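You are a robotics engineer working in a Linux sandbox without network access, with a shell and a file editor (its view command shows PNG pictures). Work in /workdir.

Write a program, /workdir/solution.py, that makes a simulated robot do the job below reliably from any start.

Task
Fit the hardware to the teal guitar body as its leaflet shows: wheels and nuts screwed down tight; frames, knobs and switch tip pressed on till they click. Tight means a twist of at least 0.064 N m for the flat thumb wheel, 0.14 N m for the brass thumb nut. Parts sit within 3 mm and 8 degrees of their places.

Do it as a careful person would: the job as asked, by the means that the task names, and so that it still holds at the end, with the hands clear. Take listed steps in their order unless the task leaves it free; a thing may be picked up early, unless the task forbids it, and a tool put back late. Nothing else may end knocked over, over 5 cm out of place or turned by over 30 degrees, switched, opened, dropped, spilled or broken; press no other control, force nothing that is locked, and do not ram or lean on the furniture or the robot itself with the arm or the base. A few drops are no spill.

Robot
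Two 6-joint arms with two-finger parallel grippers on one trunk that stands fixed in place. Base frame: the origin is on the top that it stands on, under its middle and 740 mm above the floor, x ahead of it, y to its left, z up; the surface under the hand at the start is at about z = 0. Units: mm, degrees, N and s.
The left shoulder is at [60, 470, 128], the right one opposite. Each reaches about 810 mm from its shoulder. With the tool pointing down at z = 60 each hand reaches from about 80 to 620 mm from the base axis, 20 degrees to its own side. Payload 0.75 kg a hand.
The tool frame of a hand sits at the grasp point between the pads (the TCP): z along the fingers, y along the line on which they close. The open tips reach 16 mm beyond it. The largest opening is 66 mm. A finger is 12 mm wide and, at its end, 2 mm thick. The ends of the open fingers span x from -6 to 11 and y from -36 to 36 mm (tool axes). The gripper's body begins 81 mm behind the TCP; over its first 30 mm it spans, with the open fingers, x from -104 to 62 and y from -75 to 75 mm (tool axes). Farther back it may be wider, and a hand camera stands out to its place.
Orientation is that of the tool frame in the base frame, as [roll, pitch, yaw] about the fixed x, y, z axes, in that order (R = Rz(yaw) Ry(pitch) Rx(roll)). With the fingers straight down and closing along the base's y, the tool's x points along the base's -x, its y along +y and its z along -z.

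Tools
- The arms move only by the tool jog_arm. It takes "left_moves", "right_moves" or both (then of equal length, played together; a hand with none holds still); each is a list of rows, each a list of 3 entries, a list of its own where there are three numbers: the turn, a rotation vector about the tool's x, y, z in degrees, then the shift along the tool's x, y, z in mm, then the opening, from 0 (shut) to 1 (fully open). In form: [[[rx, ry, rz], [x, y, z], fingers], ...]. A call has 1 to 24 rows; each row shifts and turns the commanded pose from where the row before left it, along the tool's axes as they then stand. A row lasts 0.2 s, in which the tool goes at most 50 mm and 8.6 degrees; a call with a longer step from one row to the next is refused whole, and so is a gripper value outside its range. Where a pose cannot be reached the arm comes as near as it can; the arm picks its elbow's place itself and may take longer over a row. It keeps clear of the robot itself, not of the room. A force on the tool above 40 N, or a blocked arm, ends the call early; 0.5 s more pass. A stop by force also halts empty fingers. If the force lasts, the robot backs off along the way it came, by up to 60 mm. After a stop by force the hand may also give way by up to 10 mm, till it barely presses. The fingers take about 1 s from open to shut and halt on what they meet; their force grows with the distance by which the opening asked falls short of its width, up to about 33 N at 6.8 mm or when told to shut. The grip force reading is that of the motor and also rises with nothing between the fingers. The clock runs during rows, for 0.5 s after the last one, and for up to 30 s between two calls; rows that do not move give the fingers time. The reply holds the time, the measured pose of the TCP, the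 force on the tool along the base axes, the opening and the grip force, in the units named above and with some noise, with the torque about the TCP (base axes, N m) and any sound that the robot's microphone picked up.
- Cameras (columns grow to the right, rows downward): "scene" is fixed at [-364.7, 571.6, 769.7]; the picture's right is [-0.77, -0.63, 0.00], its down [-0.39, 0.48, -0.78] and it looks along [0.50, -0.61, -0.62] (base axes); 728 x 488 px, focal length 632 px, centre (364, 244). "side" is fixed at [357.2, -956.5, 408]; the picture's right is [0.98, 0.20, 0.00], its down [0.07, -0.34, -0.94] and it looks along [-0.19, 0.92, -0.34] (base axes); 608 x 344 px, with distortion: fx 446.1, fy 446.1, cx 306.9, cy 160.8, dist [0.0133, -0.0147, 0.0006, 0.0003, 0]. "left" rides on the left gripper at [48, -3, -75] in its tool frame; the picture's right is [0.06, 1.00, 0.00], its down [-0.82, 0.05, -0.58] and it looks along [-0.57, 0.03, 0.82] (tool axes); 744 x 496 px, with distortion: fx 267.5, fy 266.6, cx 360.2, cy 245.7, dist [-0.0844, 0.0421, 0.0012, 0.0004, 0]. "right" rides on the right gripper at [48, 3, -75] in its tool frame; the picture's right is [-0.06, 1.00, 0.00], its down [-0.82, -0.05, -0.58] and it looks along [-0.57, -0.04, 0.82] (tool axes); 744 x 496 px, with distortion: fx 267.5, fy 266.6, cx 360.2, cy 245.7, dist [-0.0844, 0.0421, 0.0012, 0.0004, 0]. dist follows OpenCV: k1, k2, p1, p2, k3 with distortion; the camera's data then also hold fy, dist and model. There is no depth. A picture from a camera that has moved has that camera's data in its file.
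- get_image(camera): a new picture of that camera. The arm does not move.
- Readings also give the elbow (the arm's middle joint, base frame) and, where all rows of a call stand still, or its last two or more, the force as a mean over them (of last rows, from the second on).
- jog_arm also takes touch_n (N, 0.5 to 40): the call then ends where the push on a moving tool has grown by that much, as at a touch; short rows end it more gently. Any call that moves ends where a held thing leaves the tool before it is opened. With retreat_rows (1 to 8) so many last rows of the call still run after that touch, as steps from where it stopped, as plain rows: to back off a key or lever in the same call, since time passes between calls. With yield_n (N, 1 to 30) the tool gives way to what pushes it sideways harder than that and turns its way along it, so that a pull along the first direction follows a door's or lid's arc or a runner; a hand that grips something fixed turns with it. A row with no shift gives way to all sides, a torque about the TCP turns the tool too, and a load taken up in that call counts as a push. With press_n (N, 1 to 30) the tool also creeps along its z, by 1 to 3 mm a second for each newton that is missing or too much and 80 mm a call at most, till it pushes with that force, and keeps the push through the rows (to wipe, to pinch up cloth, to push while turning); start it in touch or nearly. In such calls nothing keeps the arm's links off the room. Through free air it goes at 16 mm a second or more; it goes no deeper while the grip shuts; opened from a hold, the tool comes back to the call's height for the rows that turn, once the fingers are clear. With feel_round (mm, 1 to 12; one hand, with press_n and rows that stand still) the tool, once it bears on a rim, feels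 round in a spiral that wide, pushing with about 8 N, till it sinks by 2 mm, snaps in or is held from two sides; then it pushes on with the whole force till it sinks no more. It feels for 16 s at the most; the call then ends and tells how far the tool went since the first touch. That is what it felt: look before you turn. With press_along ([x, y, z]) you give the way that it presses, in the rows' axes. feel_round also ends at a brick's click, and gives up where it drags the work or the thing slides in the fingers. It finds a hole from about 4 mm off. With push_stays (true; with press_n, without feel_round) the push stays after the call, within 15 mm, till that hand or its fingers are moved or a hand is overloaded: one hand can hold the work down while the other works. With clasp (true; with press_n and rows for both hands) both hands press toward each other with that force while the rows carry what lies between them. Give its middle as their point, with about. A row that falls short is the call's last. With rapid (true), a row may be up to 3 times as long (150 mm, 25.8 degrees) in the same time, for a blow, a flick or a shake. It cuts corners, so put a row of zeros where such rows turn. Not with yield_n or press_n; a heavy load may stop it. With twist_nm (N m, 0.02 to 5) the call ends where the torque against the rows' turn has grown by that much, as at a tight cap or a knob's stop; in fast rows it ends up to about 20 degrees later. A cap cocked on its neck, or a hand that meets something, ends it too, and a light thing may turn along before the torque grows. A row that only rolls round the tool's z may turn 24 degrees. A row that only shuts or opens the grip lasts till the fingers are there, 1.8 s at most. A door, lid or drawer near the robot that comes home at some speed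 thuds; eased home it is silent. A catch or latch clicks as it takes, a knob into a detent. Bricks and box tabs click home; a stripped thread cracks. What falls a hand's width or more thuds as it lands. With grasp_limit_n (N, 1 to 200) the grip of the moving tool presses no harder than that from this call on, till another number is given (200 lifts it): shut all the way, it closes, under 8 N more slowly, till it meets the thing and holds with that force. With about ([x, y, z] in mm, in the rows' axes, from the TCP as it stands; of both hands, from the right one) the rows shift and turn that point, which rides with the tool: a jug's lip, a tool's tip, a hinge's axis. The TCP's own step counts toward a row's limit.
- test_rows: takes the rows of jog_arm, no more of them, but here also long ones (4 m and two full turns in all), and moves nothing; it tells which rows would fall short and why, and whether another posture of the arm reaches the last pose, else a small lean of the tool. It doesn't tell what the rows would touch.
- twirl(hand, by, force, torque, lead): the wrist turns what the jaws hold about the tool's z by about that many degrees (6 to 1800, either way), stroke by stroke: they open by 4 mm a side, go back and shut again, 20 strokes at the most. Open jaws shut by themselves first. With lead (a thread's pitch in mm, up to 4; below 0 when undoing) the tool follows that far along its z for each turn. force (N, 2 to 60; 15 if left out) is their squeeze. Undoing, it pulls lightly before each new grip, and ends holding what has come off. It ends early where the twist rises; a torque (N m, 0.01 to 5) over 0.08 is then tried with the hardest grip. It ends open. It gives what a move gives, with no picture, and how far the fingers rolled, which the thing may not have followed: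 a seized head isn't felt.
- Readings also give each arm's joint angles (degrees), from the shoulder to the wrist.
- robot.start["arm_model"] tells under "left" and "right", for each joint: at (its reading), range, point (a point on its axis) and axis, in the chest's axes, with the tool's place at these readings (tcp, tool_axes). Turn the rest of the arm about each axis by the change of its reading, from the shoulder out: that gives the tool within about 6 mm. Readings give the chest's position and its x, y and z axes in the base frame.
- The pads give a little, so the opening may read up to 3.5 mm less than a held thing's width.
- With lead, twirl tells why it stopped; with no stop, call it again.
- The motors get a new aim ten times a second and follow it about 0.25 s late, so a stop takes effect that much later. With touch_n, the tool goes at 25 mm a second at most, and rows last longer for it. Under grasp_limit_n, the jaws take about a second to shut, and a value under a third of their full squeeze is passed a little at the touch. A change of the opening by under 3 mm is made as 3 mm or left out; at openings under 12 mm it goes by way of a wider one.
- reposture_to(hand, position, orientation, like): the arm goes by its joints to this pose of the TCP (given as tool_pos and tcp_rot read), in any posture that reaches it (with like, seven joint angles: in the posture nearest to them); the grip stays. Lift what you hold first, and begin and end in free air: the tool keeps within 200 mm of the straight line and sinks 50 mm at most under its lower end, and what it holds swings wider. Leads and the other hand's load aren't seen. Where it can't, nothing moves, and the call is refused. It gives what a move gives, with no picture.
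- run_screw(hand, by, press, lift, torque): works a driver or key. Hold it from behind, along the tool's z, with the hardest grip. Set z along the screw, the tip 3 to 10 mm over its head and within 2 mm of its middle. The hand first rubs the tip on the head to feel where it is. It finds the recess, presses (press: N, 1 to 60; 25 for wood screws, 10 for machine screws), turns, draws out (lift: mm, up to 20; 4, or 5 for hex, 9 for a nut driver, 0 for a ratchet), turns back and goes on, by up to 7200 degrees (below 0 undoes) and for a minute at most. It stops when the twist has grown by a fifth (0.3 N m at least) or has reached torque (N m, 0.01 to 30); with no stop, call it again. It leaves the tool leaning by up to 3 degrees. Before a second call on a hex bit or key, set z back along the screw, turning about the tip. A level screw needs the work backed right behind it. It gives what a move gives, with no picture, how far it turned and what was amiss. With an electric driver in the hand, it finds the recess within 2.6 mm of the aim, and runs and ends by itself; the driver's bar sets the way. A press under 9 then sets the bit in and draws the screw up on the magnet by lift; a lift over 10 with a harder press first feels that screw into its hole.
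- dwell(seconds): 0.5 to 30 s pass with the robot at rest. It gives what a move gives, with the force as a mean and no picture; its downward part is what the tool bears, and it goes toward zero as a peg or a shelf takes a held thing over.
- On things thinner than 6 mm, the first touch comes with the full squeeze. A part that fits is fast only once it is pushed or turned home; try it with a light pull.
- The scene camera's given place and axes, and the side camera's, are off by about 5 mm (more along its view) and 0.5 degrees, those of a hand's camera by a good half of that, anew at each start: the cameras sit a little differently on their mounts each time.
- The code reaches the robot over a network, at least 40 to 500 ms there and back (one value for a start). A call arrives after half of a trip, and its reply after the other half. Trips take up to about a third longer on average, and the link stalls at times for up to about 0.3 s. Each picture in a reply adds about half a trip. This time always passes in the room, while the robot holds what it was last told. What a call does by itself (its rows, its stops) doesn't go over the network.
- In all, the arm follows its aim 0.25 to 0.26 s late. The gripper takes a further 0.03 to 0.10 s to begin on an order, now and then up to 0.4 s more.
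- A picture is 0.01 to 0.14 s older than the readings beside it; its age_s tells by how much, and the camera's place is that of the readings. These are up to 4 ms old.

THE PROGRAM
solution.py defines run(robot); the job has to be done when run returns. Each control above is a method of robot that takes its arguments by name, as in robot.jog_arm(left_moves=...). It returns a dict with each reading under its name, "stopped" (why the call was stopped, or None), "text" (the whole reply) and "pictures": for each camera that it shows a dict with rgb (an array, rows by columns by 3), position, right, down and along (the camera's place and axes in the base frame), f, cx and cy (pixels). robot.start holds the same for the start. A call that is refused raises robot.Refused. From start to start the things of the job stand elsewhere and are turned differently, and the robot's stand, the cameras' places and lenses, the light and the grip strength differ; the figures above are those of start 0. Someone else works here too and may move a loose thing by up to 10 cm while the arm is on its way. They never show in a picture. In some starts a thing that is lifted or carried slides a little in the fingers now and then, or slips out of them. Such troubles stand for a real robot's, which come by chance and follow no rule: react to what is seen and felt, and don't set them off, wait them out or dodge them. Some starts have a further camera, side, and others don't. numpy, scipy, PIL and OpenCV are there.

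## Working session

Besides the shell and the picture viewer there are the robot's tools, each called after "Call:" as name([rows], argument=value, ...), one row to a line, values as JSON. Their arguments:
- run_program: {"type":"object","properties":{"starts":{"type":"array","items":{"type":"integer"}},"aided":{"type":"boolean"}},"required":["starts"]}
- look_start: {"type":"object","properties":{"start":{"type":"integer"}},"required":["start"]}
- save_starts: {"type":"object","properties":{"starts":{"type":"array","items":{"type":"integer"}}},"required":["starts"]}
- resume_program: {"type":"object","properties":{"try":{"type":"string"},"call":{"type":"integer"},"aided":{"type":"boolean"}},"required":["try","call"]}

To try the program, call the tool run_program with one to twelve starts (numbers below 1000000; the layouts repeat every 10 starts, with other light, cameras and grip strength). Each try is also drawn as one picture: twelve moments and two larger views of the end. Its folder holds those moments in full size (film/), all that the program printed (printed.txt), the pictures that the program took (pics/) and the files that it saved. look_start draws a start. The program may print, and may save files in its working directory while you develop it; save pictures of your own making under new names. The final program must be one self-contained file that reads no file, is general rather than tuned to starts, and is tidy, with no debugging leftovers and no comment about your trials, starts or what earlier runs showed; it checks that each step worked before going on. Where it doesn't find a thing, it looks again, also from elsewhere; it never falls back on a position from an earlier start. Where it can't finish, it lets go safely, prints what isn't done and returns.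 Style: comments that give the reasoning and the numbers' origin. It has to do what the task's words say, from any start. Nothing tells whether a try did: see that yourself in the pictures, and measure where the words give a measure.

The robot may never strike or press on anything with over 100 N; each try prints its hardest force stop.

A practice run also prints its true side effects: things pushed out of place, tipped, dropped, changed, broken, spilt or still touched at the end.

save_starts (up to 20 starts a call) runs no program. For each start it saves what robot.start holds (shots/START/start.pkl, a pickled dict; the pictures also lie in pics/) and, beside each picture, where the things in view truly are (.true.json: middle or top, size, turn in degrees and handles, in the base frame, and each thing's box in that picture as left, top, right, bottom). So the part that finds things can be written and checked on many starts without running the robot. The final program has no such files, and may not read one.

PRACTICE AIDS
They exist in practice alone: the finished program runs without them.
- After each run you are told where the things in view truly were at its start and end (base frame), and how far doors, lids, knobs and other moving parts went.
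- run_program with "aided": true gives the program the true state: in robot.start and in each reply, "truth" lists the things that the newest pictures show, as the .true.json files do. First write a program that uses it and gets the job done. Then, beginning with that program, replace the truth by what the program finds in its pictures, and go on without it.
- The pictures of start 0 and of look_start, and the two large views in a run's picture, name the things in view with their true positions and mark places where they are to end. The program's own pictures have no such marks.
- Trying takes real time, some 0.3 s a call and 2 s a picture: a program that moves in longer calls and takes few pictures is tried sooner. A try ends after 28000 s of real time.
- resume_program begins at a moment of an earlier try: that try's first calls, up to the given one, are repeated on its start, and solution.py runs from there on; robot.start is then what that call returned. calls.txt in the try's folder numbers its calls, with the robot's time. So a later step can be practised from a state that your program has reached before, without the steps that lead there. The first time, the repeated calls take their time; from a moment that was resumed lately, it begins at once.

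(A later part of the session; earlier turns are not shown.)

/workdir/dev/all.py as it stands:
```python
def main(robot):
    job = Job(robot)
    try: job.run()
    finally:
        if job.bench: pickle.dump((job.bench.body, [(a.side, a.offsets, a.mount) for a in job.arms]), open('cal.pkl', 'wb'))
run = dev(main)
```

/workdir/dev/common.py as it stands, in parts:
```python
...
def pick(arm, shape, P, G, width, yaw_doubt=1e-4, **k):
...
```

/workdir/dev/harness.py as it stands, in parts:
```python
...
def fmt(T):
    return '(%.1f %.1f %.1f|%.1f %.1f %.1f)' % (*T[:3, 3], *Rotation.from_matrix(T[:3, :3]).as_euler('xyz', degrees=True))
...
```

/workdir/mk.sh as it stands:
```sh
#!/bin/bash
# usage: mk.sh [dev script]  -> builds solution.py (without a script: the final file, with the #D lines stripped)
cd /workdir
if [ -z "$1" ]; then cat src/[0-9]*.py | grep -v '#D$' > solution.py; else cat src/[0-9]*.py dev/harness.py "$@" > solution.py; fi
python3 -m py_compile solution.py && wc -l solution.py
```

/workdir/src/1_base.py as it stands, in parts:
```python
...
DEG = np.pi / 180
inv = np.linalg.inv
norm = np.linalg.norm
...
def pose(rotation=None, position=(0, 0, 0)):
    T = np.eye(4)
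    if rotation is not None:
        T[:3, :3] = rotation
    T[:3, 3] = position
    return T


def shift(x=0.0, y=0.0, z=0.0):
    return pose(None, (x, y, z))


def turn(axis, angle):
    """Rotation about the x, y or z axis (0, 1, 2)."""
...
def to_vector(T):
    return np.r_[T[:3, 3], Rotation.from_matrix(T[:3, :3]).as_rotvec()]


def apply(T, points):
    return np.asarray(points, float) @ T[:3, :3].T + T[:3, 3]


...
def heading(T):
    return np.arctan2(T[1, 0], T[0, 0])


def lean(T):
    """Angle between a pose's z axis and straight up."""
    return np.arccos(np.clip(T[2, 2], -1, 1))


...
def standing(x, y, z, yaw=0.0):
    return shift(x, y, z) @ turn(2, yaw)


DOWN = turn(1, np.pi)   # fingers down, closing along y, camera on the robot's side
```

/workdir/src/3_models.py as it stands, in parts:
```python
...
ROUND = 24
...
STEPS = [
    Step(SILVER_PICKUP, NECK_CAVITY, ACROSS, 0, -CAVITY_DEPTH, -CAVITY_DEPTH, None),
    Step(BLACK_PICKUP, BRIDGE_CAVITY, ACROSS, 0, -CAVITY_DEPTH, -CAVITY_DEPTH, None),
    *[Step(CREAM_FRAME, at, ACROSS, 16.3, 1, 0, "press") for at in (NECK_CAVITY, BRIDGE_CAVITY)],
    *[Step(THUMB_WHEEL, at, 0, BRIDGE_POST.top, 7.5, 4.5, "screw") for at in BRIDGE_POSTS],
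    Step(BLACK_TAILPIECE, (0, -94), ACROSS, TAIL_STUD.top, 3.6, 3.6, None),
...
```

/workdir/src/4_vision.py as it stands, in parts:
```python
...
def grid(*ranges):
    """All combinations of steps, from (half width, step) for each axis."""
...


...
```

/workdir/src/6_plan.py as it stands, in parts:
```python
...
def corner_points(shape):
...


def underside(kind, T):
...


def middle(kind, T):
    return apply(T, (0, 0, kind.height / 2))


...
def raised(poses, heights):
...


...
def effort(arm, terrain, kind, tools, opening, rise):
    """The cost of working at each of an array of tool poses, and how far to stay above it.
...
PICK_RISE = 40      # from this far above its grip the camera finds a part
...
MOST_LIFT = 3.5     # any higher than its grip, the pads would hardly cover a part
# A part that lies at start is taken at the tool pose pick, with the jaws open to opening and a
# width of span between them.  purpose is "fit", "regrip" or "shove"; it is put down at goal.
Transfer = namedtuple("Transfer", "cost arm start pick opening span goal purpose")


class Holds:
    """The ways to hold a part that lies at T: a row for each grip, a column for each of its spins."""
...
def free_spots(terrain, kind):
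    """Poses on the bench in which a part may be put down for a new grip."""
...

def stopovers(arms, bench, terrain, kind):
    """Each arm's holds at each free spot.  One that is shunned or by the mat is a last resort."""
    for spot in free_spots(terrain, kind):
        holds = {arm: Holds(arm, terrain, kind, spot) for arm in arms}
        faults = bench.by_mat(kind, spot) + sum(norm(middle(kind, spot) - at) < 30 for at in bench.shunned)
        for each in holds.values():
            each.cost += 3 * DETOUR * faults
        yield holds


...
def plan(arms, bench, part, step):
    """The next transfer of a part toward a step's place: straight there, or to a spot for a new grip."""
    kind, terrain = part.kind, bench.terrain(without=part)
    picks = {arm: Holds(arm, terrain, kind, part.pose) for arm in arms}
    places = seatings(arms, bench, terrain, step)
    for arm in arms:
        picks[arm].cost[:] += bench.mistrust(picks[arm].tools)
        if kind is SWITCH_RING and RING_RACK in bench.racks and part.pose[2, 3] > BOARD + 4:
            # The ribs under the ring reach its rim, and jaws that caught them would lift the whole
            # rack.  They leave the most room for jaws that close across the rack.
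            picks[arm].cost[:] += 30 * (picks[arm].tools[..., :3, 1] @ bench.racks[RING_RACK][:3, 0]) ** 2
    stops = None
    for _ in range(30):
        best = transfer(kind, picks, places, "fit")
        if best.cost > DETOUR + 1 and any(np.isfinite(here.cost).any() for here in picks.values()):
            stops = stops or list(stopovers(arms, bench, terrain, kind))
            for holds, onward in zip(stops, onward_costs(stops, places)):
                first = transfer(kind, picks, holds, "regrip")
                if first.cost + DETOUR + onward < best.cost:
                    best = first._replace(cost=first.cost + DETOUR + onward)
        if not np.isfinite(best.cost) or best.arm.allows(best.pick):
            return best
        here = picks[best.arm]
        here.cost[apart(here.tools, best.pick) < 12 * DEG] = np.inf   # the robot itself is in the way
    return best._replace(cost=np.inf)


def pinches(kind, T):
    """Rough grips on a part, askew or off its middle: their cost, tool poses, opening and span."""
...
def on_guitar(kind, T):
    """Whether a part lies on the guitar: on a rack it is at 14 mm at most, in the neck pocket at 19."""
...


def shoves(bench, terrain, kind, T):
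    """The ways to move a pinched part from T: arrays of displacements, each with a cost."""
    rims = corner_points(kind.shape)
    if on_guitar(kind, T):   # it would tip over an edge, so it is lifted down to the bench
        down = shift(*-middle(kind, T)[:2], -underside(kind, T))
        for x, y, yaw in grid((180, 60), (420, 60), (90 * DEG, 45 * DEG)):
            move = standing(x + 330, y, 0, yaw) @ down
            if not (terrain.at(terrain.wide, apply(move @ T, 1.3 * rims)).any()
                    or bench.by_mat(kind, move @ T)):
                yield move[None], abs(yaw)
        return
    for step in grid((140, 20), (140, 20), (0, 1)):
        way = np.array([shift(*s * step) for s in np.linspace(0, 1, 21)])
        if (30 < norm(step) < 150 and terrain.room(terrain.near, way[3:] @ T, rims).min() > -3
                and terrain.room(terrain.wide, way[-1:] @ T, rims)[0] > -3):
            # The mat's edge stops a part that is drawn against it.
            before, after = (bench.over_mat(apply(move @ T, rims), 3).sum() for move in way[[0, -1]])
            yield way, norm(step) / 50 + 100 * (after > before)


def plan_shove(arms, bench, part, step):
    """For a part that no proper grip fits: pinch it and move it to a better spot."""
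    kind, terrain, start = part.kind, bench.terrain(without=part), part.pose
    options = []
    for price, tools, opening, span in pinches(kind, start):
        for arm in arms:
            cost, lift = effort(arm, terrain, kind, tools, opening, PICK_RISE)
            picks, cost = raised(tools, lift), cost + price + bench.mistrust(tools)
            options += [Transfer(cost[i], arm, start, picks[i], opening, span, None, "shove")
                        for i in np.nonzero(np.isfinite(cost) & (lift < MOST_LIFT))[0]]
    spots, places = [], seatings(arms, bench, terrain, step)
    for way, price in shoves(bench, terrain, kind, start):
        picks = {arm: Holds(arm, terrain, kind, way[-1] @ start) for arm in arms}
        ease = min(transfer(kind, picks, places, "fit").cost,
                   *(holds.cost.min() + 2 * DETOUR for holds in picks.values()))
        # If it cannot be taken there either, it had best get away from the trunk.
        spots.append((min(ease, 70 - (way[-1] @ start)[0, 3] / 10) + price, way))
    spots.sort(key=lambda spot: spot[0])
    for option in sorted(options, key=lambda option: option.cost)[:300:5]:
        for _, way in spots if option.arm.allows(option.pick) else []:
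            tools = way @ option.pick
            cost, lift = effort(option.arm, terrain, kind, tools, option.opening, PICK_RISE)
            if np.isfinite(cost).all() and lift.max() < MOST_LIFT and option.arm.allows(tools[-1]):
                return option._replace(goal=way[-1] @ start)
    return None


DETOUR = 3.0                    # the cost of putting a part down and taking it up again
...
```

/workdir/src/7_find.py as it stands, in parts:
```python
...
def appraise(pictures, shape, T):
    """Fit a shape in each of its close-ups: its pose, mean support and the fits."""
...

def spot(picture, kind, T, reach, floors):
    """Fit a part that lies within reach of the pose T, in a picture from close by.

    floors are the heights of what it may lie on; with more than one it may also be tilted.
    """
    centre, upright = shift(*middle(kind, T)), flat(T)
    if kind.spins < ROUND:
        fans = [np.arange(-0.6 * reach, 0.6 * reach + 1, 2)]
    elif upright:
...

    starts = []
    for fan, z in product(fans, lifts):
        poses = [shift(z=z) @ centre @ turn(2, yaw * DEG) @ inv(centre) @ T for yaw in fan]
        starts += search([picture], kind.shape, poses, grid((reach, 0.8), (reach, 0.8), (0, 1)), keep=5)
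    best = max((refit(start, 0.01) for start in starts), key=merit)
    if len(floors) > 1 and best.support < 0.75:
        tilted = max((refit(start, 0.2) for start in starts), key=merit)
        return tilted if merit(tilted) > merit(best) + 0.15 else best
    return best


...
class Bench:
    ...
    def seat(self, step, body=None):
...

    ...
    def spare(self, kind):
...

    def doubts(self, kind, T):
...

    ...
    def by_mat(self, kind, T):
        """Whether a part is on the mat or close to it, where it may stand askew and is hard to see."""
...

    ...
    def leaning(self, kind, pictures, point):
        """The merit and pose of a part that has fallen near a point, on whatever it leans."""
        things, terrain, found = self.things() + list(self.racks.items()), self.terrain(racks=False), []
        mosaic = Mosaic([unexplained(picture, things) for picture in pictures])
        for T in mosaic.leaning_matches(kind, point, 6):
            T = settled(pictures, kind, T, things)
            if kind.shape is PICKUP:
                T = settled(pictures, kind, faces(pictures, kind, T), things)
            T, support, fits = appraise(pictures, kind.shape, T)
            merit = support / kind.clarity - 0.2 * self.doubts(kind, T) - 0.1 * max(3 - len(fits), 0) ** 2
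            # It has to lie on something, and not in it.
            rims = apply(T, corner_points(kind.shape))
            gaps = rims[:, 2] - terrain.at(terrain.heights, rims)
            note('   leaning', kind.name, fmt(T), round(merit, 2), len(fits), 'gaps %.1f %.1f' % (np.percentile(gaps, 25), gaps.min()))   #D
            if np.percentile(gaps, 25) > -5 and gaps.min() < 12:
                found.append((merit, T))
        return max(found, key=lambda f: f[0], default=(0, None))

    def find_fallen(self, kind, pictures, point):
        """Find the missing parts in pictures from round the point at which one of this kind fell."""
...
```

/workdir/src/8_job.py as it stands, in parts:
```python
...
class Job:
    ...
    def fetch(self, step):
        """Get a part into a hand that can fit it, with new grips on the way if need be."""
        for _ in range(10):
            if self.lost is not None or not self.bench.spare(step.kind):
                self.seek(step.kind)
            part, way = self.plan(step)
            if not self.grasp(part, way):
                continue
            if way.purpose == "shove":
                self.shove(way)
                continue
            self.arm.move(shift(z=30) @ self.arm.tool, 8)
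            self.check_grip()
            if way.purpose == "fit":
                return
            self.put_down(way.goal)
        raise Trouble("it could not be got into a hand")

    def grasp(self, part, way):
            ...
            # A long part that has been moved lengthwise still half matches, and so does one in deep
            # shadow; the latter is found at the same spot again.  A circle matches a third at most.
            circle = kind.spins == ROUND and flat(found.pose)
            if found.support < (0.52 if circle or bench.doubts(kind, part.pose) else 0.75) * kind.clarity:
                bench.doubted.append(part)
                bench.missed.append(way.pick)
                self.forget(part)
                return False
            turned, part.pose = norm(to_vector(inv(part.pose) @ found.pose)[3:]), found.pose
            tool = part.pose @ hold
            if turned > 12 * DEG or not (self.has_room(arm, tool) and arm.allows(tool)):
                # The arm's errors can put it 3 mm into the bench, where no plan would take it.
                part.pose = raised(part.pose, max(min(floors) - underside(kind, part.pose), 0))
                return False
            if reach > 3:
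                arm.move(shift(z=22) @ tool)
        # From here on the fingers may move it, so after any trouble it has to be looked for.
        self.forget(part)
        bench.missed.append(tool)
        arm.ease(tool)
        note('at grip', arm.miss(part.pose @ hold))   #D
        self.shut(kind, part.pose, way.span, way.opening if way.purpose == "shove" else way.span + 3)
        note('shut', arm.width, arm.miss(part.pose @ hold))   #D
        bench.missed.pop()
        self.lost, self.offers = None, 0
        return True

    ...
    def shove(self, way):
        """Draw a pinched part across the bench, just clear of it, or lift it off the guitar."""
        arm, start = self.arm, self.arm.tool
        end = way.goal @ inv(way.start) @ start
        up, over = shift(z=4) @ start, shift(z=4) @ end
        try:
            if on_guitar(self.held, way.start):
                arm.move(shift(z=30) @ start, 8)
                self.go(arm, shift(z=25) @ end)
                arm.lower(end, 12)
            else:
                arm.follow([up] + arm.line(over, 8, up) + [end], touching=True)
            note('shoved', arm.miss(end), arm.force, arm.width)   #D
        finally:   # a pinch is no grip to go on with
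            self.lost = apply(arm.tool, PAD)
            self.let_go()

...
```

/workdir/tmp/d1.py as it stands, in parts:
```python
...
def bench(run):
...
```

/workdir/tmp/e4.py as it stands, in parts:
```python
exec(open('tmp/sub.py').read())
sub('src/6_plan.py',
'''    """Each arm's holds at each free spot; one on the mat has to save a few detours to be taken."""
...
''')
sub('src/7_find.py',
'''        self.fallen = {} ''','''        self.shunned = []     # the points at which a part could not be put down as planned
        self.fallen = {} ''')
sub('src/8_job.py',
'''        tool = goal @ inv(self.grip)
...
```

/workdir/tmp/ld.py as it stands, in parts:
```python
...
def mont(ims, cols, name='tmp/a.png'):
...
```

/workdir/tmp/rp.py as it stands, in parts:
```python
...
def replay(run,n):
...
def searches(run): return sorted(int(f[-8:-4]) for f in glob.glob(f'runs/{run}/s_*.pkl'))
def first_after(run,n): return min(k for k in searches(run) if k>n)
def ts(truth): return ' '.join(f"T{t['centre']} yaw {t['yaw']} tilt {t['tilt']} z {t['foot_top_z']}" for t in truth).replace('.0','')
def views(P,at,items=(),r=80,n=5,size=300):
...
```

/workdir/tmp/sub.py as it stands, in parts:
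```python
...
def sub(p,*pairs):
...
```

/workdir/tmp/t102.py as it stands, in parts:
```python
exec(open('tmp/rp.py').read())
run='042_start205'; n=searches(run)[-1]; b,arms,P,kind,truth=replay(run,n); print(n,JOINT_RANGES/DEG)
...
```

```bash
cd /workdir && ./mk.sh dev/all.py && cat > tmp/t90.py <<'EOF'
exec(open('tmp/rp.py').read())
run='044_start226'
print(searches(run))
n=first_after(run,297)
b,arms,P,kind,truth=replay(run,n)
print(ts(truth))
b.find_fallen(kind,P,b.fallen[kind][-1])
part=b.spare(kind)[0]; print(fmt(part.pose), underside(kind,part.pose), [(p.kind.name,fmt(p.pose)) for p in b.loose if norm(p.pose[:2,3]-part.pose[:2,3])<120])
mont(views(P,middle(kind,part.pose),[(kind.shape,part.pose)],r=130,n=4,size=400),4)
terrain=b.terrain(without=part)
opts=0
for price, tools, opening, span in pinches(kind, part.pose):
    for arm in arms:
        cost, lift = effort(arm, terrain, kind, tools, opening, PICK_RISE)
        opts+=(np.isfinite(cost)&(lift<MOST_LIFT)).sum()
print('pinch options',opts,'shoves',len(list(shoves(b,terrain,kind,part.pose))))
EOF
python3 tmp/t90.py
```

```text
2721 solution.py
[163, 312, 408, 459, 474, 569, 649, 665, 688, 703, 798, 878, 895, 910, 1005, 1025, 1040, 1137, 1155, 1170, 1267, 1347, 1383, 1447, 1481, 1513, 1616, 1631, 1726, 1806, 1847, 1862, 1957, 2037, 2176, 2197, 2212, 2307, 2387, 2404, 2419, 2514, 2594, 2632, 2703, 2770, 2810, 2828, 2843, 2989, 3055, 3135, 3170, 3245]
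T[394, -384, 17] yaw 32 tilt 172 z [6, 28] T[340, 28, 47] yaw 92 tilt 0 z [42, 51]
    leaning pickup frame (389.9 -389.4 11.7|9.7 4.7 31.7) 0.76 4 gaps 5.1 -3.6
    leaning pickup frame (390.0 -391.4 1.7|-6.7 1.4 33.3) 0.69 4 gaps -4.9 -21.7
    leaning pickup frame (391.6 -389.2 12.5|8.9 -10.8 30.6) 0.83 4 gaps 5.1 -4.5
    leaning pickup frame (391.1 -392.2 4.5|-21.0 8.2 32.2) 0.6 4 gaps -8.3 -29.5
    leaning pickup frame (391.4 -392.6 9.1|10.3 0.9 32.0) 0.93 4 gaps 2.5 -5.3
    leaning pickup frame (394.5 -387.0 26.9|17.5 -11.6 26.5) 0.64 4 gaps 15.9 3.2
    rack (389.3 -410.3 -0.4|-0.1 -0.2 97.7) 0.74 1
    rack (382.6 -346.4 -2.8|0.3 -1.3 97.5) 0.37 1
    rack (360.8 -343.2 -0.7|0.1 -0.2 121.0) 0.36 1
    rack (371.7 -347.6 -0.1|0.0 -0.0 115.3) 0.17 1
    cand pickup frame (389.7 -390.4 7.0|0.8 0.5 33.2) 0.78 0.14 1.7 4
(391.4 -392.6 9.1|10.3 0.9 32.0) 0.715798454051102 [('thumb wheel', '(412.3 -346.4 12.1|-0.0 0.0 0.0)'), ('thumb wheel', '(357.6 -354.1 12.1|-0.0 -0.0 0.0)'), ('pickup frame', '(391.4 -392.6 9.1|10.3 0.9 32.0)')]
pinch options 7311 shoves 0
```

View /workdir/tmp/a.png

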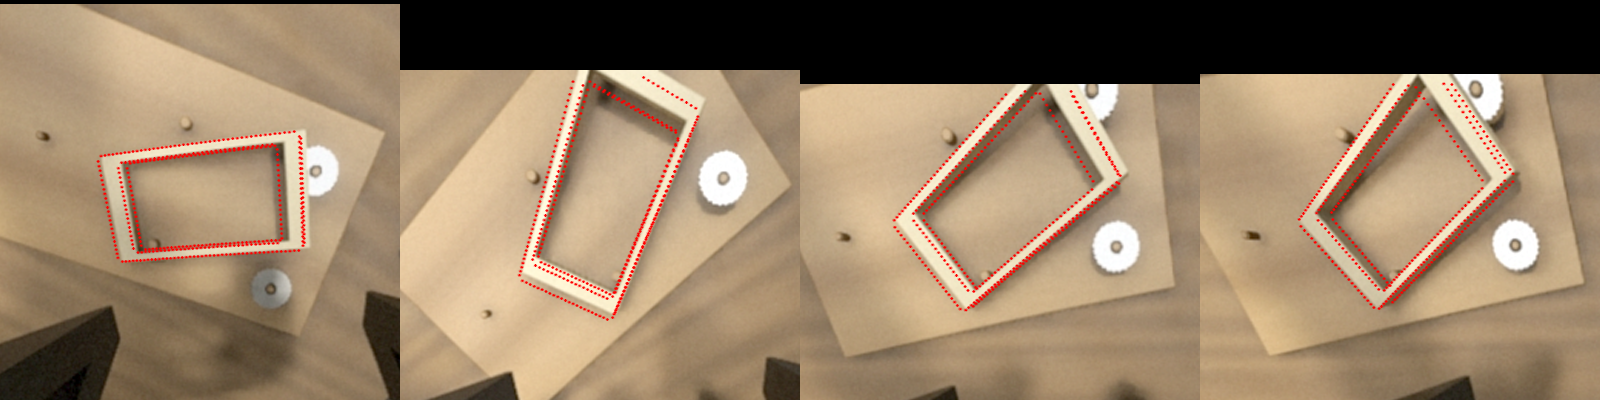

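```bash
cd /workdir && python3 tmp/t81.py > tmp/t81_before.txt; cat tmp/sub.py; cat > tmp/e90.py <<'EOF'
exec(open('tmp/sub.py').read())
sub('src/6_plan.py',
'''def stopovers(arms, bench, terrain, kind):
    """Each arm's holds at each free spot.  One that is shunned or by the mat is a last resort."""
    for spot in free_spots(terrain, kind):
        holds = {arm: Holds(arm, terrain, kind, spot) for arm in arms}
        faults = bench.by_mat(kind, spot) + sum(norm(middle(kind, spot) - at) < 30 for at in bench.shunned)
        for each in holds.values():
            each.cost += 3 * DETOUR * faults
        yield holds
''',
'''def stopovers(arms, bench, terrain, part, step):
    """Each arm's holds at each free spot.  One that is shunned or by the mat is a last resort."""
    kind, start, end = part.kind, part.pose[:3, 3], bench.seat(step)[:3, 3]
    for spot in free_spots(terrain, kind):
        holds, at = {arm: Holds(arm, terrain, kind, spot) for arm in arms}, middle(kind, spot)
        faults = bench.by_mat(kind, spot) + sum(norm(at - point) < 30 for point in bench.shunned)
        # The longer the way round, the more things there are under it for the part to fall on.
        extra = norm(at - start) + norm(at - end) - norm(end - start)
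        for each in holds.values():
            each.cost += 3 * DETOUR * faults + extra / 800
        yield holds
''',
'list(stopovers(arms, bench, terrain, kind))', 'list(stopovers(arms, bench, terrain, part, step))',
'''def shoves(bench, terrain, kind, T):
    """The ways to move a pinched part from T: arrays of displacements, each with a cost."""
    rims = corner_points(kind.shape)
    if on_guitar(kind, T):   # it would tip over an edge, so it is lifted down to the bench
        down = shift(*-middle(kind, T)[:2], -underside(kind, T))
        for x, y, yaw in grid((180, 60), (420, 60), (90 * DEG, 45 * DEG)):
            move = standing(x + 330, y, 0, yaw) @ down
            if not (terrain.at(terrain.wide, apply(move @ T, 1.3 * rims)).any()
                    or bench.by_mat(kind, move @ T)):
                yield move[None], abs(yaw)
        return
    for step in''',
'''def hoists(bench, terrain, kind, T):
    """The ways to lift a pinched part from T to a free spot: displacements, each with a cost."""
    rims, down = corner_points(kind.shape), shift(*-middle(kind, T)[:2], -underside(kind, T))
    for x, y, yaw in grid((180, 60), (420, 60), (90 * DEG, 45 * DEG)):
        move = standing(x + 330, y, 0, yaw) @ down
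        if not (terrain.at(terrain.wide, apply(move @ T, 1.3 * rims)).any() or bench.by_mat(kind, move @ T)):
            yield move[None], abs(yaw) + norm((move @ T - T)[:2, 3]) / 400


def drags(bench, terrain, kind, T):
    """The ways to draw a pinched part from T across the bench: rows of displacements, each with a cost."""
    rims = corner_points(kind.shape)
    for step in''',
'''    options = []
    for price, tools, opening, span in pinches(kind, start):''',
'''    # Drawn off the guitar it would tip over the edge, and among a rack's pegs it cannot be drawn at all.
    ways = [] if on_guitar(kind, start) else list(drags(bench, terrain, kind, start))
    purpose, options = "drag" if ways else "hoist", []
    for price, tools, opening, span in pinches(kind, start):''',
'picks[i], opening, span, None, "shove")', 'picks[i], opening, span, None, purpose)',
'for way, price in shoves(bench, terrain, kind, start):', 'for way, price in ways or hoists(bench, terrain, kind, start):',
'''# width of span between them.  purpose is "fit", "regrip" or "shove"; it is put down at goal.
Transfer = namedtuple("Transfer", "cost arm start pick opening span goal purpose")
''','''# width of span between them.  purpose is "fit", "regrip" or one of SHOVES; it is put down at goal.
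Transfer = namedtuple("Transfer", "cost arm start pick opening span goal purpose")
SHOVES = ("drag", "hoist")
''')
sub('src/8_job.py',
'if way.purpose == "shove":', 'if way.purpose in SHOVES:',
'way.opening if way.purpose == "shove" else', 'way.opening if way.purpose in SHOVES else',
'or lift it off the guitar."""', 'or lift it to a free spot."""',
'if on_guitar(self.held, way.start):', 'if way.purpose == "hoist":',
'''            turned, part.pose = norm(to_vector(inv(part.pose) @ found.pose)[3:]), found.pose
            tool = part.pose @ hold
''','''            change = inv(part.pose) @ found.pose
            if kind.spins == ROUND:   # no picture shows its turn about its own axis
                change = change @ turn(2, -heading(change))
            turned, part.pose = norm(to_vector(change)[3:]), part.pose @ change
            tool = part.pose @ hold
''')
sub('src/7_find.py',
'''            T, support, fits = appraise(pictures, kind.shape, T)
            merit = support / kind.clarity - 0.2 * self.doubts(kind, T) - 0.1''',
'''            if kind.spins == ROUND and lean(T) < 13 * DEG:   # a circle does not show so slight a slant
                T = standing(*middle(kind, T), 0) @ shift(z=-kind.height / 2)
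            T, support, fits = appraise(pictures, kind.shape, T)
            merit = support / kind.clarity - 0.2 * self.doubts(kind, T) - 0.1''')
EOF
python3 tmp/e90.py && ./mk.sh dev/all.py && python3 tmp/t81.py > tmp/t81_after.txt; diff tmp/t81_before.txt tmp/t81_after.txt | cut -c1-330; wc -l tmp/t81_after.txt
```

```text
import os; os.chdir('/workdir')
def sub(p,*pairs):
    s=open(p).read()
    for a,b in zip(pairs[::2],pairs[1::2]):
        if isinstance(a,tuple):
            i=s.index(a[0]); j=s.index(a[1],i) if a[1] else len(s); s=s[:i]+b+s[j:]
        else:
            assert a in s,a; s=s.replace(a,b)
    open(p,'w').write(s)
2733 solution.py
1,10c1,10
< start0: SPpl2 BPpl2 PFel1 PFel3 TWlr1 TWlr1 Ter2 Ber0 TNtr0 TNtr1 SRgl0 Pdl0 STpr20>[515,-411L]r17>[450,-360]r6>[150,0]l2 BKbr0 BKbr1 GKbr0 GKbr1 9s
< start11: SPpl0 BPpl2 PFel1 PFel4 TWlr1 TWlr1 Ter0 Be SHOVE[139,-21]r4>[139,-161]r3 TNtr4>[510,-420]r0 TNtr5>[510,-420]r0 SRgl0 Pdl0 STpr17>[270,-420]r6>[150,60]l1 BKbr0 BKbr0 GKbr0 GKbr5>[510,-420]r0 26s
< start2: SPpl0 BPpl2 PFel1 PFer8>[270,-420]r1 TWlr1 TWlr1 Ter0 Ber3 TNtr0 TNtr1 SRgl1 Pdl0 STpr18>[510,-420]r6>[150,0]l2 BKbr0 BKbr1 GKbr0 GKbr0 6s
< start13: SPpl0 BPpl3 PFel1 PFel3 TWlr1 TWlr1 Ter0 Ber5 TNtr1 TNtr1 SRgl0 Pdl0 STp SHOVE[319,-393]r1>[279,-393L]r20>[515,-411L]r17>[270,-420]r6>[150,0]l2 BKbr8>[510,-420]r0 BKbr8>[510,-420]r0 GKbr0 GKbr1 20s
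< start4: SPpl0 BPpl2 PFel1 PFel3 TWlr1 TWlr1 Ter0 Ber0 TNtr0 TNtr1 SRgl0 Pdl0 STpr17>[330,-360]r6>[150,-60]l2 BKbr0 BKbr1 GKbr0 GKbr3 6s
< start15: SPpl0 BPpl2 PFel1 PFel3 TWlr1 TWlr1 Ter0 Be SHOVE[130,-141]r2>[150,-201]r0 TNtr4 TNtr6>[510,-360]r0 SRgl0 Pdl0 STpr21>[160,-0L]l16>[400,240L]l11>[270,300]l0 BKbr0 BKbr0 GKbr0 GKbr0 16s
< start6: SPpl0 BPpl4 PFel3 PFer11>[510,-360]r1 TWlr1 TWlr1 Ter0 Be SHOVE[89,-129]r6>[129,-189]r1 TNtr0 TNtr4>[510,-360]r0 SRgl0 Pdl0 STpMISSING BKbr0 BKbr7>[330,-300]r0 GKbr0 GKbr0 12s
< start17: SPpl0 BPp SHOVE[27,145]l9>[127,245]l2 PFel1 PFel3 TWlr1 TWlr1 Ter0 Ber0 TNtr0 TNtr5>[510,-360]r0 SRgl1 Pdl0 STpr20>[505,-411L]r17>[330,-420]r6>[150,60]l1 BKbr0 BKbr1 GKbr0 GKbr1 15s
< start8: SPpl9>[450,240]l0 BPp SHOVE[98,298]l2>[138,298]l2 PFel1 PFel3 TWlr1 TWlr1 Ter0 Ber1 TNtr0 TNtr1 SRgl0 Pdl0 STpr29>[510,-430L]r17>[450,-360]r6>[150,0]l1 BKbr0 BKbr2 GKbr1 GKbr9>[450,-360]r0 15s
< start19: SPp SHOVE[61,273]l3>[121,273]l0 BPpl4 PFel1 PFel3 TWlr1 TWlr1 Ter1 Ber0 TNtr0 TNtr0 SRgl2 Pdl0 STp SHOVE[98,-369]r5>[158,-329L]r17>[450,-360]r5>[150,0]l1 BKbr0 BKbr0 GKbr0 GKbr0 7s
---
> start0: SPpl2 BPpl2 PFel1 PFel3 TWlr1 TWlr1 Ter2 Ber0 TNtr0 TNtr1 SRgl0 Pdl0 STpr21>[265,-351L]r17>[270,-300]r6>[150,0]l2 BKbr0 BKbr1 GKbr0 GKbr1 8s
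> start11: SPpl0 BPpl2 PFel1 PFel4 TWlr1 TWlr1 Ter0 Be SHOVE[139,-21]r4>[139,-161]r3 TNtr5>[150,-180]r1 TNtr5>[510,-300]r0 SRgl0 Pdl0 STpr18>[510,-300]r7>[150,60]l1 BKbr0 BKbr0 GKbr0 GKbr5>[150,-240]r0 26s
> start2: SPpl0 BPpl2 PFel1 PFer9>[270,-420]r1 TWlr1 TWlr1 Ter0 Ber3 TNtr0 TNtr1 SRgl1 Pdl0 STpr19>[210,-300]r6>[150,0]l2 BKbr0 BKbr1 GKbr0 GKbr0 6s
> start13: SPpl0 BPpl3 PFel1 PFel3 TWlr1 TWlr1 Ter0 Ber5 TNtr1 TNtr1 SRgl0 Pdl0 STp SHOVE[319,-393]r1>[279,-393L]r21>[265,-351L]r18>[270,-360]r7>[150,0]l2 BKbr8>[210,-300]r0 BKbr8>[210,-300]r0 GKbr0 GKbr1 19s
> start4: SPpl0 BPpl2 PFel1 PFel3 TWlr1 TWlr1 Ter0 Ber0 TNtr0 TNtr1 SRgl0 Pdl0 STpr18>[330,-360]r6>[150,-60]l2 BKbr0 BKbr1 GKbr0 GKbr3 6s
> start15: SPpl0 BPpl2 PFel1 PFel3 TWlr1 TWlr1 Ter0 Be SHOVE[130,-141]r2>[150,-201]r0 TNtr4 TNtr6>[510,-300]r0 SRgl0 Pdl0 STpr23>[160,-0L]l17>[330,230L]l11>[330,240]l0 BKbr0 BKbr0 GKbr0 GKbr0 16s
> start6: SPpl0 BPpl4 PFel3 PFer12>[150,-300]r2 TWlr1 TWlr1 Ter0 Be SHOVE[89,-129]r6>[129,-189]r1 TNtr0 TNtr4>[450,-300]r0 SRgl0 Pdl0 STpMISSING BKbr0 BKbr7>[210,-300]r0 GKbr0 GKbr0 13s
> start17: SPpl0 BPp SHOVE[27,145]l9>[127,245]l2 PFel1 PFel3 TWlr1 TWlr1 Ter0 Ber0 TNtr0 TNtr5>[270,-300]r0 SRgl1 Pdl0 STpr21>[201,-295L]r17>[210,-300]r6>[150,0]l2 BKbr0 BKbr1 GKbr0 GKbr1 18s
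> start8: SPpl10>[390,240]l0 BPp SHOVE[98,298]l2>[138,298]l2 PFel1 PFel3 TWlr1 TWlr1 Ter0 Ber1 TNtr0 TNtr1 SRgl0 Pdl0 STpr30>[510,-430L]r18>[510,-420]r7>[150,0]l1 BKbr0 BKbr2 GKbr1 GKbr10>[150,-240]r0 16s
> start19: SPp SHOVE[61,273]l3>[121,273]l0 BPpl4 PFel1 PFel3 TWlr1 TWlr1 Ter1 Ber0 TNtr0 TNtr0 SRgl2 Pdl0 STp SHOVE[98,-369]r5>[158,-329L]r18>[270,-360]r6>[150,-60]l2 BKbr0 BKbr0 GKbr0 GKbr0 7s
10 tmp/t81_after.txt
```

```bash
cd /workdir; grep -n "no hand" -B3 runs/044_start221/notes.txt | cut -c1-200 | head; cat > tmp/t91.py <<'EOF'
exec(open('tmp/rp.py').read())
import sys
for run,at,stepno in (('044_start226',297,3),('044_start221',int(sys.argv[1]),5)) if len(sys.argv)>1 else (('044_start226',297,3),):
    n=first_after(run,at)
    b,arms,P,kind,truth=replay(run,n)
    print(ts(truth))
    b.find_fallen(kind,P,b.fallen[kind][-1])
    for part in b.spare(kind):
        print(fmt(part.pose))
        t=time.time()
        way=plan(arms,b,part,STEPS[stepno]); print('plan',way.cost)
        way=plan_shove(arms,b,part,STEPS[stepno])
        print(way and (way.purpose, way.arm.side, way.cost, fmt(way.pick@DOWN), way.opening, way.span, fmt(way.goal)), time.time()-t)
EOF
python3 tmp/t91.py | grep -v "^    "
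```

```text
225-[463] spot (0.14 1.78 -2.21|8.53 36.61 -135.43) z 3.1 1.14 64 T[365.0, -299.0] yaw -82.0 tilt 0 z [6.0, 12.0]
226-[464] plan thumb wheel right 2.7 (372.4 -297.8 5.6|-15.1 3.5 26.9) tool (370.7 -290.7 23.4|-0.5 15.4 102.3) fit 
227-[467] spot (-0.25 3.20 -1.11|-1.38 42.54 -154.73) z 1.2 1.01 65 T[365.0, -299.0] yaw -82.0 tilt 0 z [6.0, 12.0]
228:[500] TROUBLE it lies where no hand can take it
229:[500] FAILED it lies where no hand can take it
--
301-[621]    rack (164.1 -110.8 -0.2|0.0 -0.1 90.9) 0.38 4
302-[621]    cand bridge (140.9 -160.8 -0.8|-0.0 -0.0 6.8) 0.85 0.0 0.3 4
303-[621] seek bridge ['(142.7 -160.5 -1.9|0.0 -8.9 6.8)'] T[134.0, -160.0] yaw -174.0 tilt 0 z [0.0, 14.0]
304:[681] TROUBLE it lies where no hand can take it
T[394, -384, 17] yaw 32 tilt 172 z [6, 28] T[340, 28, 47] yaw 92 tilt 0 z [42, 51]
(391.4 -392.6 9.1|10.3 0.9 32.0)
plan inf
None 2.92814040184021
```

```bash
cd /workdir && sed -n 196,228p runs/044_start221/notes.txt | cut -c1-190; cat > tmp/t92.py <<'EOF'
exec(open('tmp/rp.py').read())
run='044_start226'
n=first_after(run,297)
b,arms,P,kind,truth=replay(run,n)
b.find_fallen(kind,P,b.fallen[kind][-1])
part=b.spare(kind)[0]
terrain=b.terrain(without=part)
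H=list(hoists(b,terrain,kind,part.pose)); print(len(H))
options=[]
for price, tools, opening, span in pinches(kind, part.pose):
    for arm in arms:
        cost, lift = effort(arm, terrain, kind, tools, opening, PICK_RISE)
        picks=raised(tools,lift)
        options+=[(cost[i]+price,arm,picks[i],opening,span,lift[i]) for i in np.nonzero(np.isfinite(cost)&(lift<MOST_LIFT))[0]]
options.sort(key=lambda o:o[0])
for o in options[:300:15]:
    way=H[0][0]
    r=[effort(o[1],terrain,kind,w@o[2],o[3],PICK_RISE) for w,_ in H]
    print(round(o[0],1),o[1].side,fmt(o[2]@DOWN),o[3],round(o[4],1),round(o[5],1),'best lift',min(l[0] for c,l in r if np.isfinite(c[0])))
EOF
python3 tmp/t92.py | grep -v "^    "
```

```text
[412] spot (0.29 -0.13 0.16|0.04 0.01 -0.00) z 12.5 0.89 69 T[350.0, -314.0] yaw -79.0 tilt 0 z [12.0, 18.0]
[417] at grip [-0.58 -0.74  0.27]
[418] shut 16.8 [-0.71 -0.71 -0.43]
[422] DROP (389.2 -210.4 123.2|-0.2 -0.6 37.7) T[365.0, -299.0] yaw -82.0 tilt 0 z [6.0, 12.0]
[422] TROUBLE dropped
[426] ===== 5 thumb wheel  
[441]    leaning thumb wheel (372.9 -297.4 5.0|-6.5 0.3 0.1) 1.02 4 gaps -1.0 -2.1
[441]    leaning thumb wheel (372.9 -297.4 5.4|-7.3 0.0 0.1) 1.02 4 gaps -0.6 -1.8
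[441]    leaning thumb wheel (372.7 -297.1 6.1|-6.6 2.6 5.5) 1.0 4 gaps 0.1 -1.1
[441]    leaning thumb wheel (553.4 -73.5 19.2|0.4 14.0 10.1) 0.51 2 gaps -37.8 -43.7
[441]    leaning thumb wheel (554.8 -61.9 24.7|-56.4 -42.6 32.6) 0.47 4 gaps -27.6 -42.2
[441]    leaning thumb wheel (549.2 -73.3 23.4|10.5 17.2 8.3) 0.68 3 gaps -33.8 -40.5
[441]    rack (383.8 -372.8 -1.8|0.9 0.7 90.2) 0.89 1
[441]    rack (408.9 -260.0 -0.1|0.0 -0.0 6.1) 0.18 4
[441]    rack (358.2 -382.7 0.0|-0.1 0.0 90.9) 0.54 4
[441]    cand thumb wheel (372.5 -294.4 11.9|-0.0 0.0 -0.0) 0.9 0.0 1.3 4
[441]    cand thumb wheel (372.8 -296.6 6.0|-0.1 -0.0 0.0) 0.99 0.0 0.3 4
[441] seek thumb wheel ['(372.8 -296.6 6.0|-0.1 -0.0 0.0)'] T[365.0, -299.0] yaw -82.0 tilt 0 z [6.0, 12.0] T[303.0, -105.0] yaw -51.0 tilt 0 z [46.0, 52.0]
[442] plan thumb wheel right 1.9 (372.8 -296.6 6.0|-0.1 -0.0 0.0) tool (372.8 -299.6 23.6|0.0 -0.1 -90.0) fit 
[444] spot (0.43 1.91 -0.48|15.94 0.40 -0.17) z 2.9 1.06 63 T[365.0, -299.0] yaw -82.0 tilt 0 z [6.0, 12.0]
[445] plan thumb wheel right 2.7 (372.4 -298.5 5.6|16.0 0.4 179.9) tool (372.3 -291.0 23.3|-0.5 16.0 89.8) fit 
[448] spot (0.23 1.89 3.65|1.35 -46.92 163.95) z 5.9 0.94 64 T[365.0, -299.0] yaw -82.0 tilt 0 z [6.0, 12.0]
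[449] plan thumb wheel right 2.1 (372.6 -295.7 8.5|-15.9 -0.5 170.4) tool (371.5 -303.1 23.8|-0.5 15.9 -99.7) fit 
[452] spot (0.63 2.91 -2.25|1.34 -46.30 163.24) z 3.0 1.18 65 T[365.0, -299.0] yaw -82.0 tilt 0 z [6.0, 12.0]
[453] plan thumb wheel right 2.7 (371.6 -297.7 5.6|-15.8 -0.4 -19.9) tool (374.0 -290.7 23.3|-0.5 15.8 70.0) fit 
[456] spot (-0.21 3.34 -0.87|-1.16 43.30 -154.38) z 1.3 1.09 66 T[365.0, -299.0] yaw -82.0 tilt 0 z [6.0, 12.0]
[457] plan thumb wheel right 6.0 (372.4 -294.8 3.8|-15.6 -0.4 179.8) tool (372.5 -293.2 23.8|0.4 -0.6 89.8) regrip (510.0 -420.0 0.0|0.0 0.0 -90.0)
[459] spot (0.23 -0.63 4.75|0.22 -7.08 -25.83) z 5.7 0.85 64 T[365.0, -299.0] yaw -82.0 tilt 0 z [6.0, 12.0]
[460] plan thumb wheel right 2.6 (372.7 -296.7 8.3|15.6 0.5 -27.0) tool (370.2 -303.6 24.3|3.6 15.2 -101.6) fit 
[463] spot (0.14 1.78 -2.21|8.53 36.61 -135.43) z 3.1 1.14 64 T[365.0, -299.0] yaw -82.0 tilt 0 z [6.0, 12.0]
[464] plan thumb wheel right 2.7 (372.4 -297.8 5.6|-15.1 3.5 26.9) tool (370.7 -290.7 23.4|-0.5 15.4 102.3) fit 
[467] spot (-0.25 3.20 -1.11|-1.38 42.54 -154.73) z 1.2 1.01 65 T[365.0, -299.0] yaw -82.0 tilt 0 z [6.0, 12.0]
[500] TROUBLE it lies where no hand can take it
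52Traceback (most recent call last):
  File "/workdir/tmp/t92.py", line 19, in <module>
    print(round(o[0],1),o[1].side,fmt(o[2]@DOWN),o[3],round(o[4],1),round(o[5],1),'best lift',min(l[0] for c,l in r if np.isfinite(c[0])))
                                                                                              ~~~^^^^^^^^^^^^^^^^^^^^^^^^^^^^^^^^^^^^^^^^
ValueError: min() iterable argument is empty
```

```bash
cd /workdir && sed -i "s/min(l\[0\] for c,l in r if np.isfinite(c\[0\]))/min([l[0] for c,l in r if np.isfinite(c[0])],default=-1)/" tmp/t92.py && cat >> tmp/t92.py <<'EOF'
print([fmt(w[0]@part.pose) for w,_ in H[:3]])
print(fmt(H[0][0][0]@options[0][2]@DOWN))
EOF
python3 tmp/t92.py | grep -v "^    "
```

```text
52
0.0 right (373.5 -357.9 37.0|0.0 -0.0 32.0) 21.0 10.7 0.0 best lift -1
0.2 right (373.6 -363.7 36.2|0.0 10.0 -58.0) 57.0 47.4 0.0 best lift -1
0.4 right (374.1 -364.6 35.8|0.0 15.0 -58.0) 57.0 47.4 0.0 best lift -1
0.7 right (374.6 -365.4 35.2|0.0 20.0 -58.0) 57.0 47.4 0.0 best lift -1
0.8 right (373.8 -358.7 37.0|0.0 -0.0 14.0) 27.0 10.7 0.0 best lift -1
0.9 right (368.6 -357.5 37.0|0.0 0.0 140.0) 57.0 47.4 0.0 best lift -1
1.0 right (389.2 -388.9 32.0|0.0 10.0 121.8) 57.0 47.3 3.0 best lift -1
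1.0 right (369.4 -358.2 37.2|0.0 -5.0 140.0) 57.0 47.4 0.0 best lift -1
1.0 right (409.6 -380.6 29.6|0.0 -20.0 -58.2) 15.0 3.9 0.0 best lift -1
1.1 right (411.0 -382.9 29.6|-0.0 -20.0 121.8) 15.0 3.9 0.0 best lift -1
1.1 right (362.5 -364.7 37.4|0.0 -5.0 32.0) 21.0 10.7 0.1 best lift -1
1.2 right (370.7 -358.6 37.3|0.0 -10.0 104.0) 57.0 47.4 0.0 best lift -1
1.2 right (368.5 -355.6 37.7|0.0 -5.0 122.0) 57.0 47.4 0.0 best lift -1
1.2 right (392.6 -396.1 29.7|0.0 -0.0 -76.2) 66.0 47.3 0.0 best lift -1
1.3 right (414.1 -425.5 25.3|0.0 -5.0 50.0) 27.0 10.7 2.7 best lift -1
1.3 right (409.6 -430.9 24.6|0.0 10.0 -130.0) 30.0 10.7 2.9 best lift -1
1.4 right (410.3 -428.6 24.7|0.0 -0.0 -148.0) 21.0 10.7 2.2 best lift -1
1.4 right (400.5 -366.0 36.4|-0.0 5.0 -58.2) 15.0 3.9 3.3 best lift -1
1.4 right (407.1 -430.6 24.6|0.0 10.0 32.0) 21.0 10.7 2.7 best lift -1
1.5 right (375.5 -366.8 33.8|-0.0 30.0 -58.0) 57.0 47.4 0.0 best lift -1
['(150.6 240.5 8.4|10.3 0.9 -58.0)', '(150.1 240.8 8.4|10.3 0.9 -13.0)', '(149.5 240.6 8.4|10.3 0.9 32.0)']
(185.4 258.4 36.2|0.0 -0.0 -58.0)
```

```bash
cd /workdir && cat > tmp/e91.py <<'EOF'
exec(open('tmp/sub.py').read())
sub('src/6_plan.py',
('def hoists(', 'def drags('),
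'''def hoists(bench, terrain, kind, T):
    """The shortest ways to lift a pinched part from T to a free spot: displacements, each with a cost."""
    rims, down = corner_points(kind.shape), shift(*-middle(kind, T)[:2], -underside(kind, T))
    ways = []
    for x, y, yaw in grid((210, 30), (450, 30), (90 * DEG, 30 * DEG)):
        move = standing(x + 330, y, 0, yaw) @ down
        if not (terrain.at(terrain.wide, apply(move @ T, 1.2 * rims)).any() or bench.by_mat(kind, move @ T)):
            ways.append((move[None], abs(yaw) + norm((move @ T - T)[:2, 3]) / 400))
    return sorted(ways, key=lambda way: way[1])[:400]


''')
sub('src/7_find.py',
'''            if kind.spins == ROUND and lean(T) < 13 * DEG:   # a circle does not show so slight a slant
                T = standing(*middle(kind, T), 0) @ shift(z=-kind.height / 2)
            T, support, fits = appraise(pictures, kind.shape, T)
''','''            T, support, fits = appraise(pictures, kind.shape, levelled(kind, T))
''',
'''def spot(picture, kind, T, reach, floors):''',
'''def levelled(kind, T):
    """A round part's pose without a slant so slight that its outline does not show it."""
    if kind.spins == ROUND and np.hypot(kind.width / 2, kind.height) * lean(T) < 3.8:
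        return standing(*middle(kind, T), 0) @ shift(z=-kind.height / 2)
    return T


def spot(picture, kind, T, reach, floors):''',
'''        return tilted if merit(tilted) > merit(best) + 0.15 else best
    return best
''','''        best = tilted if merit(tilted) > merit(best) + 0.15 else best
    return best._replace(pose=levelled(kind, best.pose))
''')
EOF
python3 tmp/e91.py && ./mk.sh dev/all.py && python3 tmp/t91.py | grep -v "^    "; grep -n "= Kind(" -A1 src/3_models.py; grep -n "def standing" -A4 src/1_base.py
```

```text
2740 solution.py
T[394, -384, 17] yaw 32 tilt 172 z [6, 28] T[340, 28, 47] yaw 92 tilt 0 z [42, 51]
(391.4 -392.6 9.1|10.3 0.9 32.0)
plan inf
('hoist', 'right', np.float64(0.0007028908702852101), '(373.5 -357.9 37.0|0.0 -0.0 32.0)', np.float64(21.0), 10.664471626281738, '(539.3 -419.7 8.4|10.3 0.9 62.0)') 2.4852633476257324
110:PICKGUARD = Kind("pickguard", GUARD, 36, 3, 2, 1, SILVER, 0.95, 8)
111:BLACK_TAILPIECE = Kind("tailpiece", TAILPIECE, 18.7, 12, 7.5, 2, BLACK, 0.85, 0)
112:SILVER_PICKUP = Kind("silver pickup", PICKUP, 37.5, 34, 27, 2, SILVER, 0.7, 0)
113:BLACK_PICKUP = Kind("black pickup", PICKUP, 37.5, 34, 27, 2, BLACK, 0.85, 0)
114:CREAM_FRAME = Kind("pickup frame", FRAME, 47.2, 9, 8.5, 2, (-0.15, 0.05), 0.8, 0)
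115:SILVER_BRIDGE = Kind("bridge", BRIDGE, 13.7, 14, 7.5, 2, SILVER, 0.85, 0)
116:SWITCH_RING = Kind("switch ring", RING, 34.8, 3, 3, ROUND, BLACK, 0.75, 8)
117:BLACK_KNOB = Kind("black knob", KNOB, 25.2, 15.7, 7.5, ROUND, BLACK, 0.72, 0)
118:GOLD_KNOB = Kind("gold knob", KNOB, 25.2, 15.7, 7.5, ROUND, YELLOW, 0.72, 0)
119:THUMB_WHEEL = Kind("thumb wheel", WHEEL, 19, 6, 4.5, ROUND, SILVER, 0.85, 6)
120:THUMB_NUT = Kind("thumb nut", NUT, 19, 11.7, 7, ROUND, YELLOW, 0.9, 0)
121:SWITCH_TIP = Kind("switch tip", TIP, 12.6, 21, 11, ROUND, (0.4, 0.25), 0.82, 0)
122-# Large things are sought first, as a small shape can match a piece of one.
76:def standing(x, y, z, yaw=0.0):
77-    return shift(x, y, z) @ turn(2, yaw)
78-
79-
80-DOWN = turn(1, np.pi)   # fingers down, closing along y, camera on the robot's side
```

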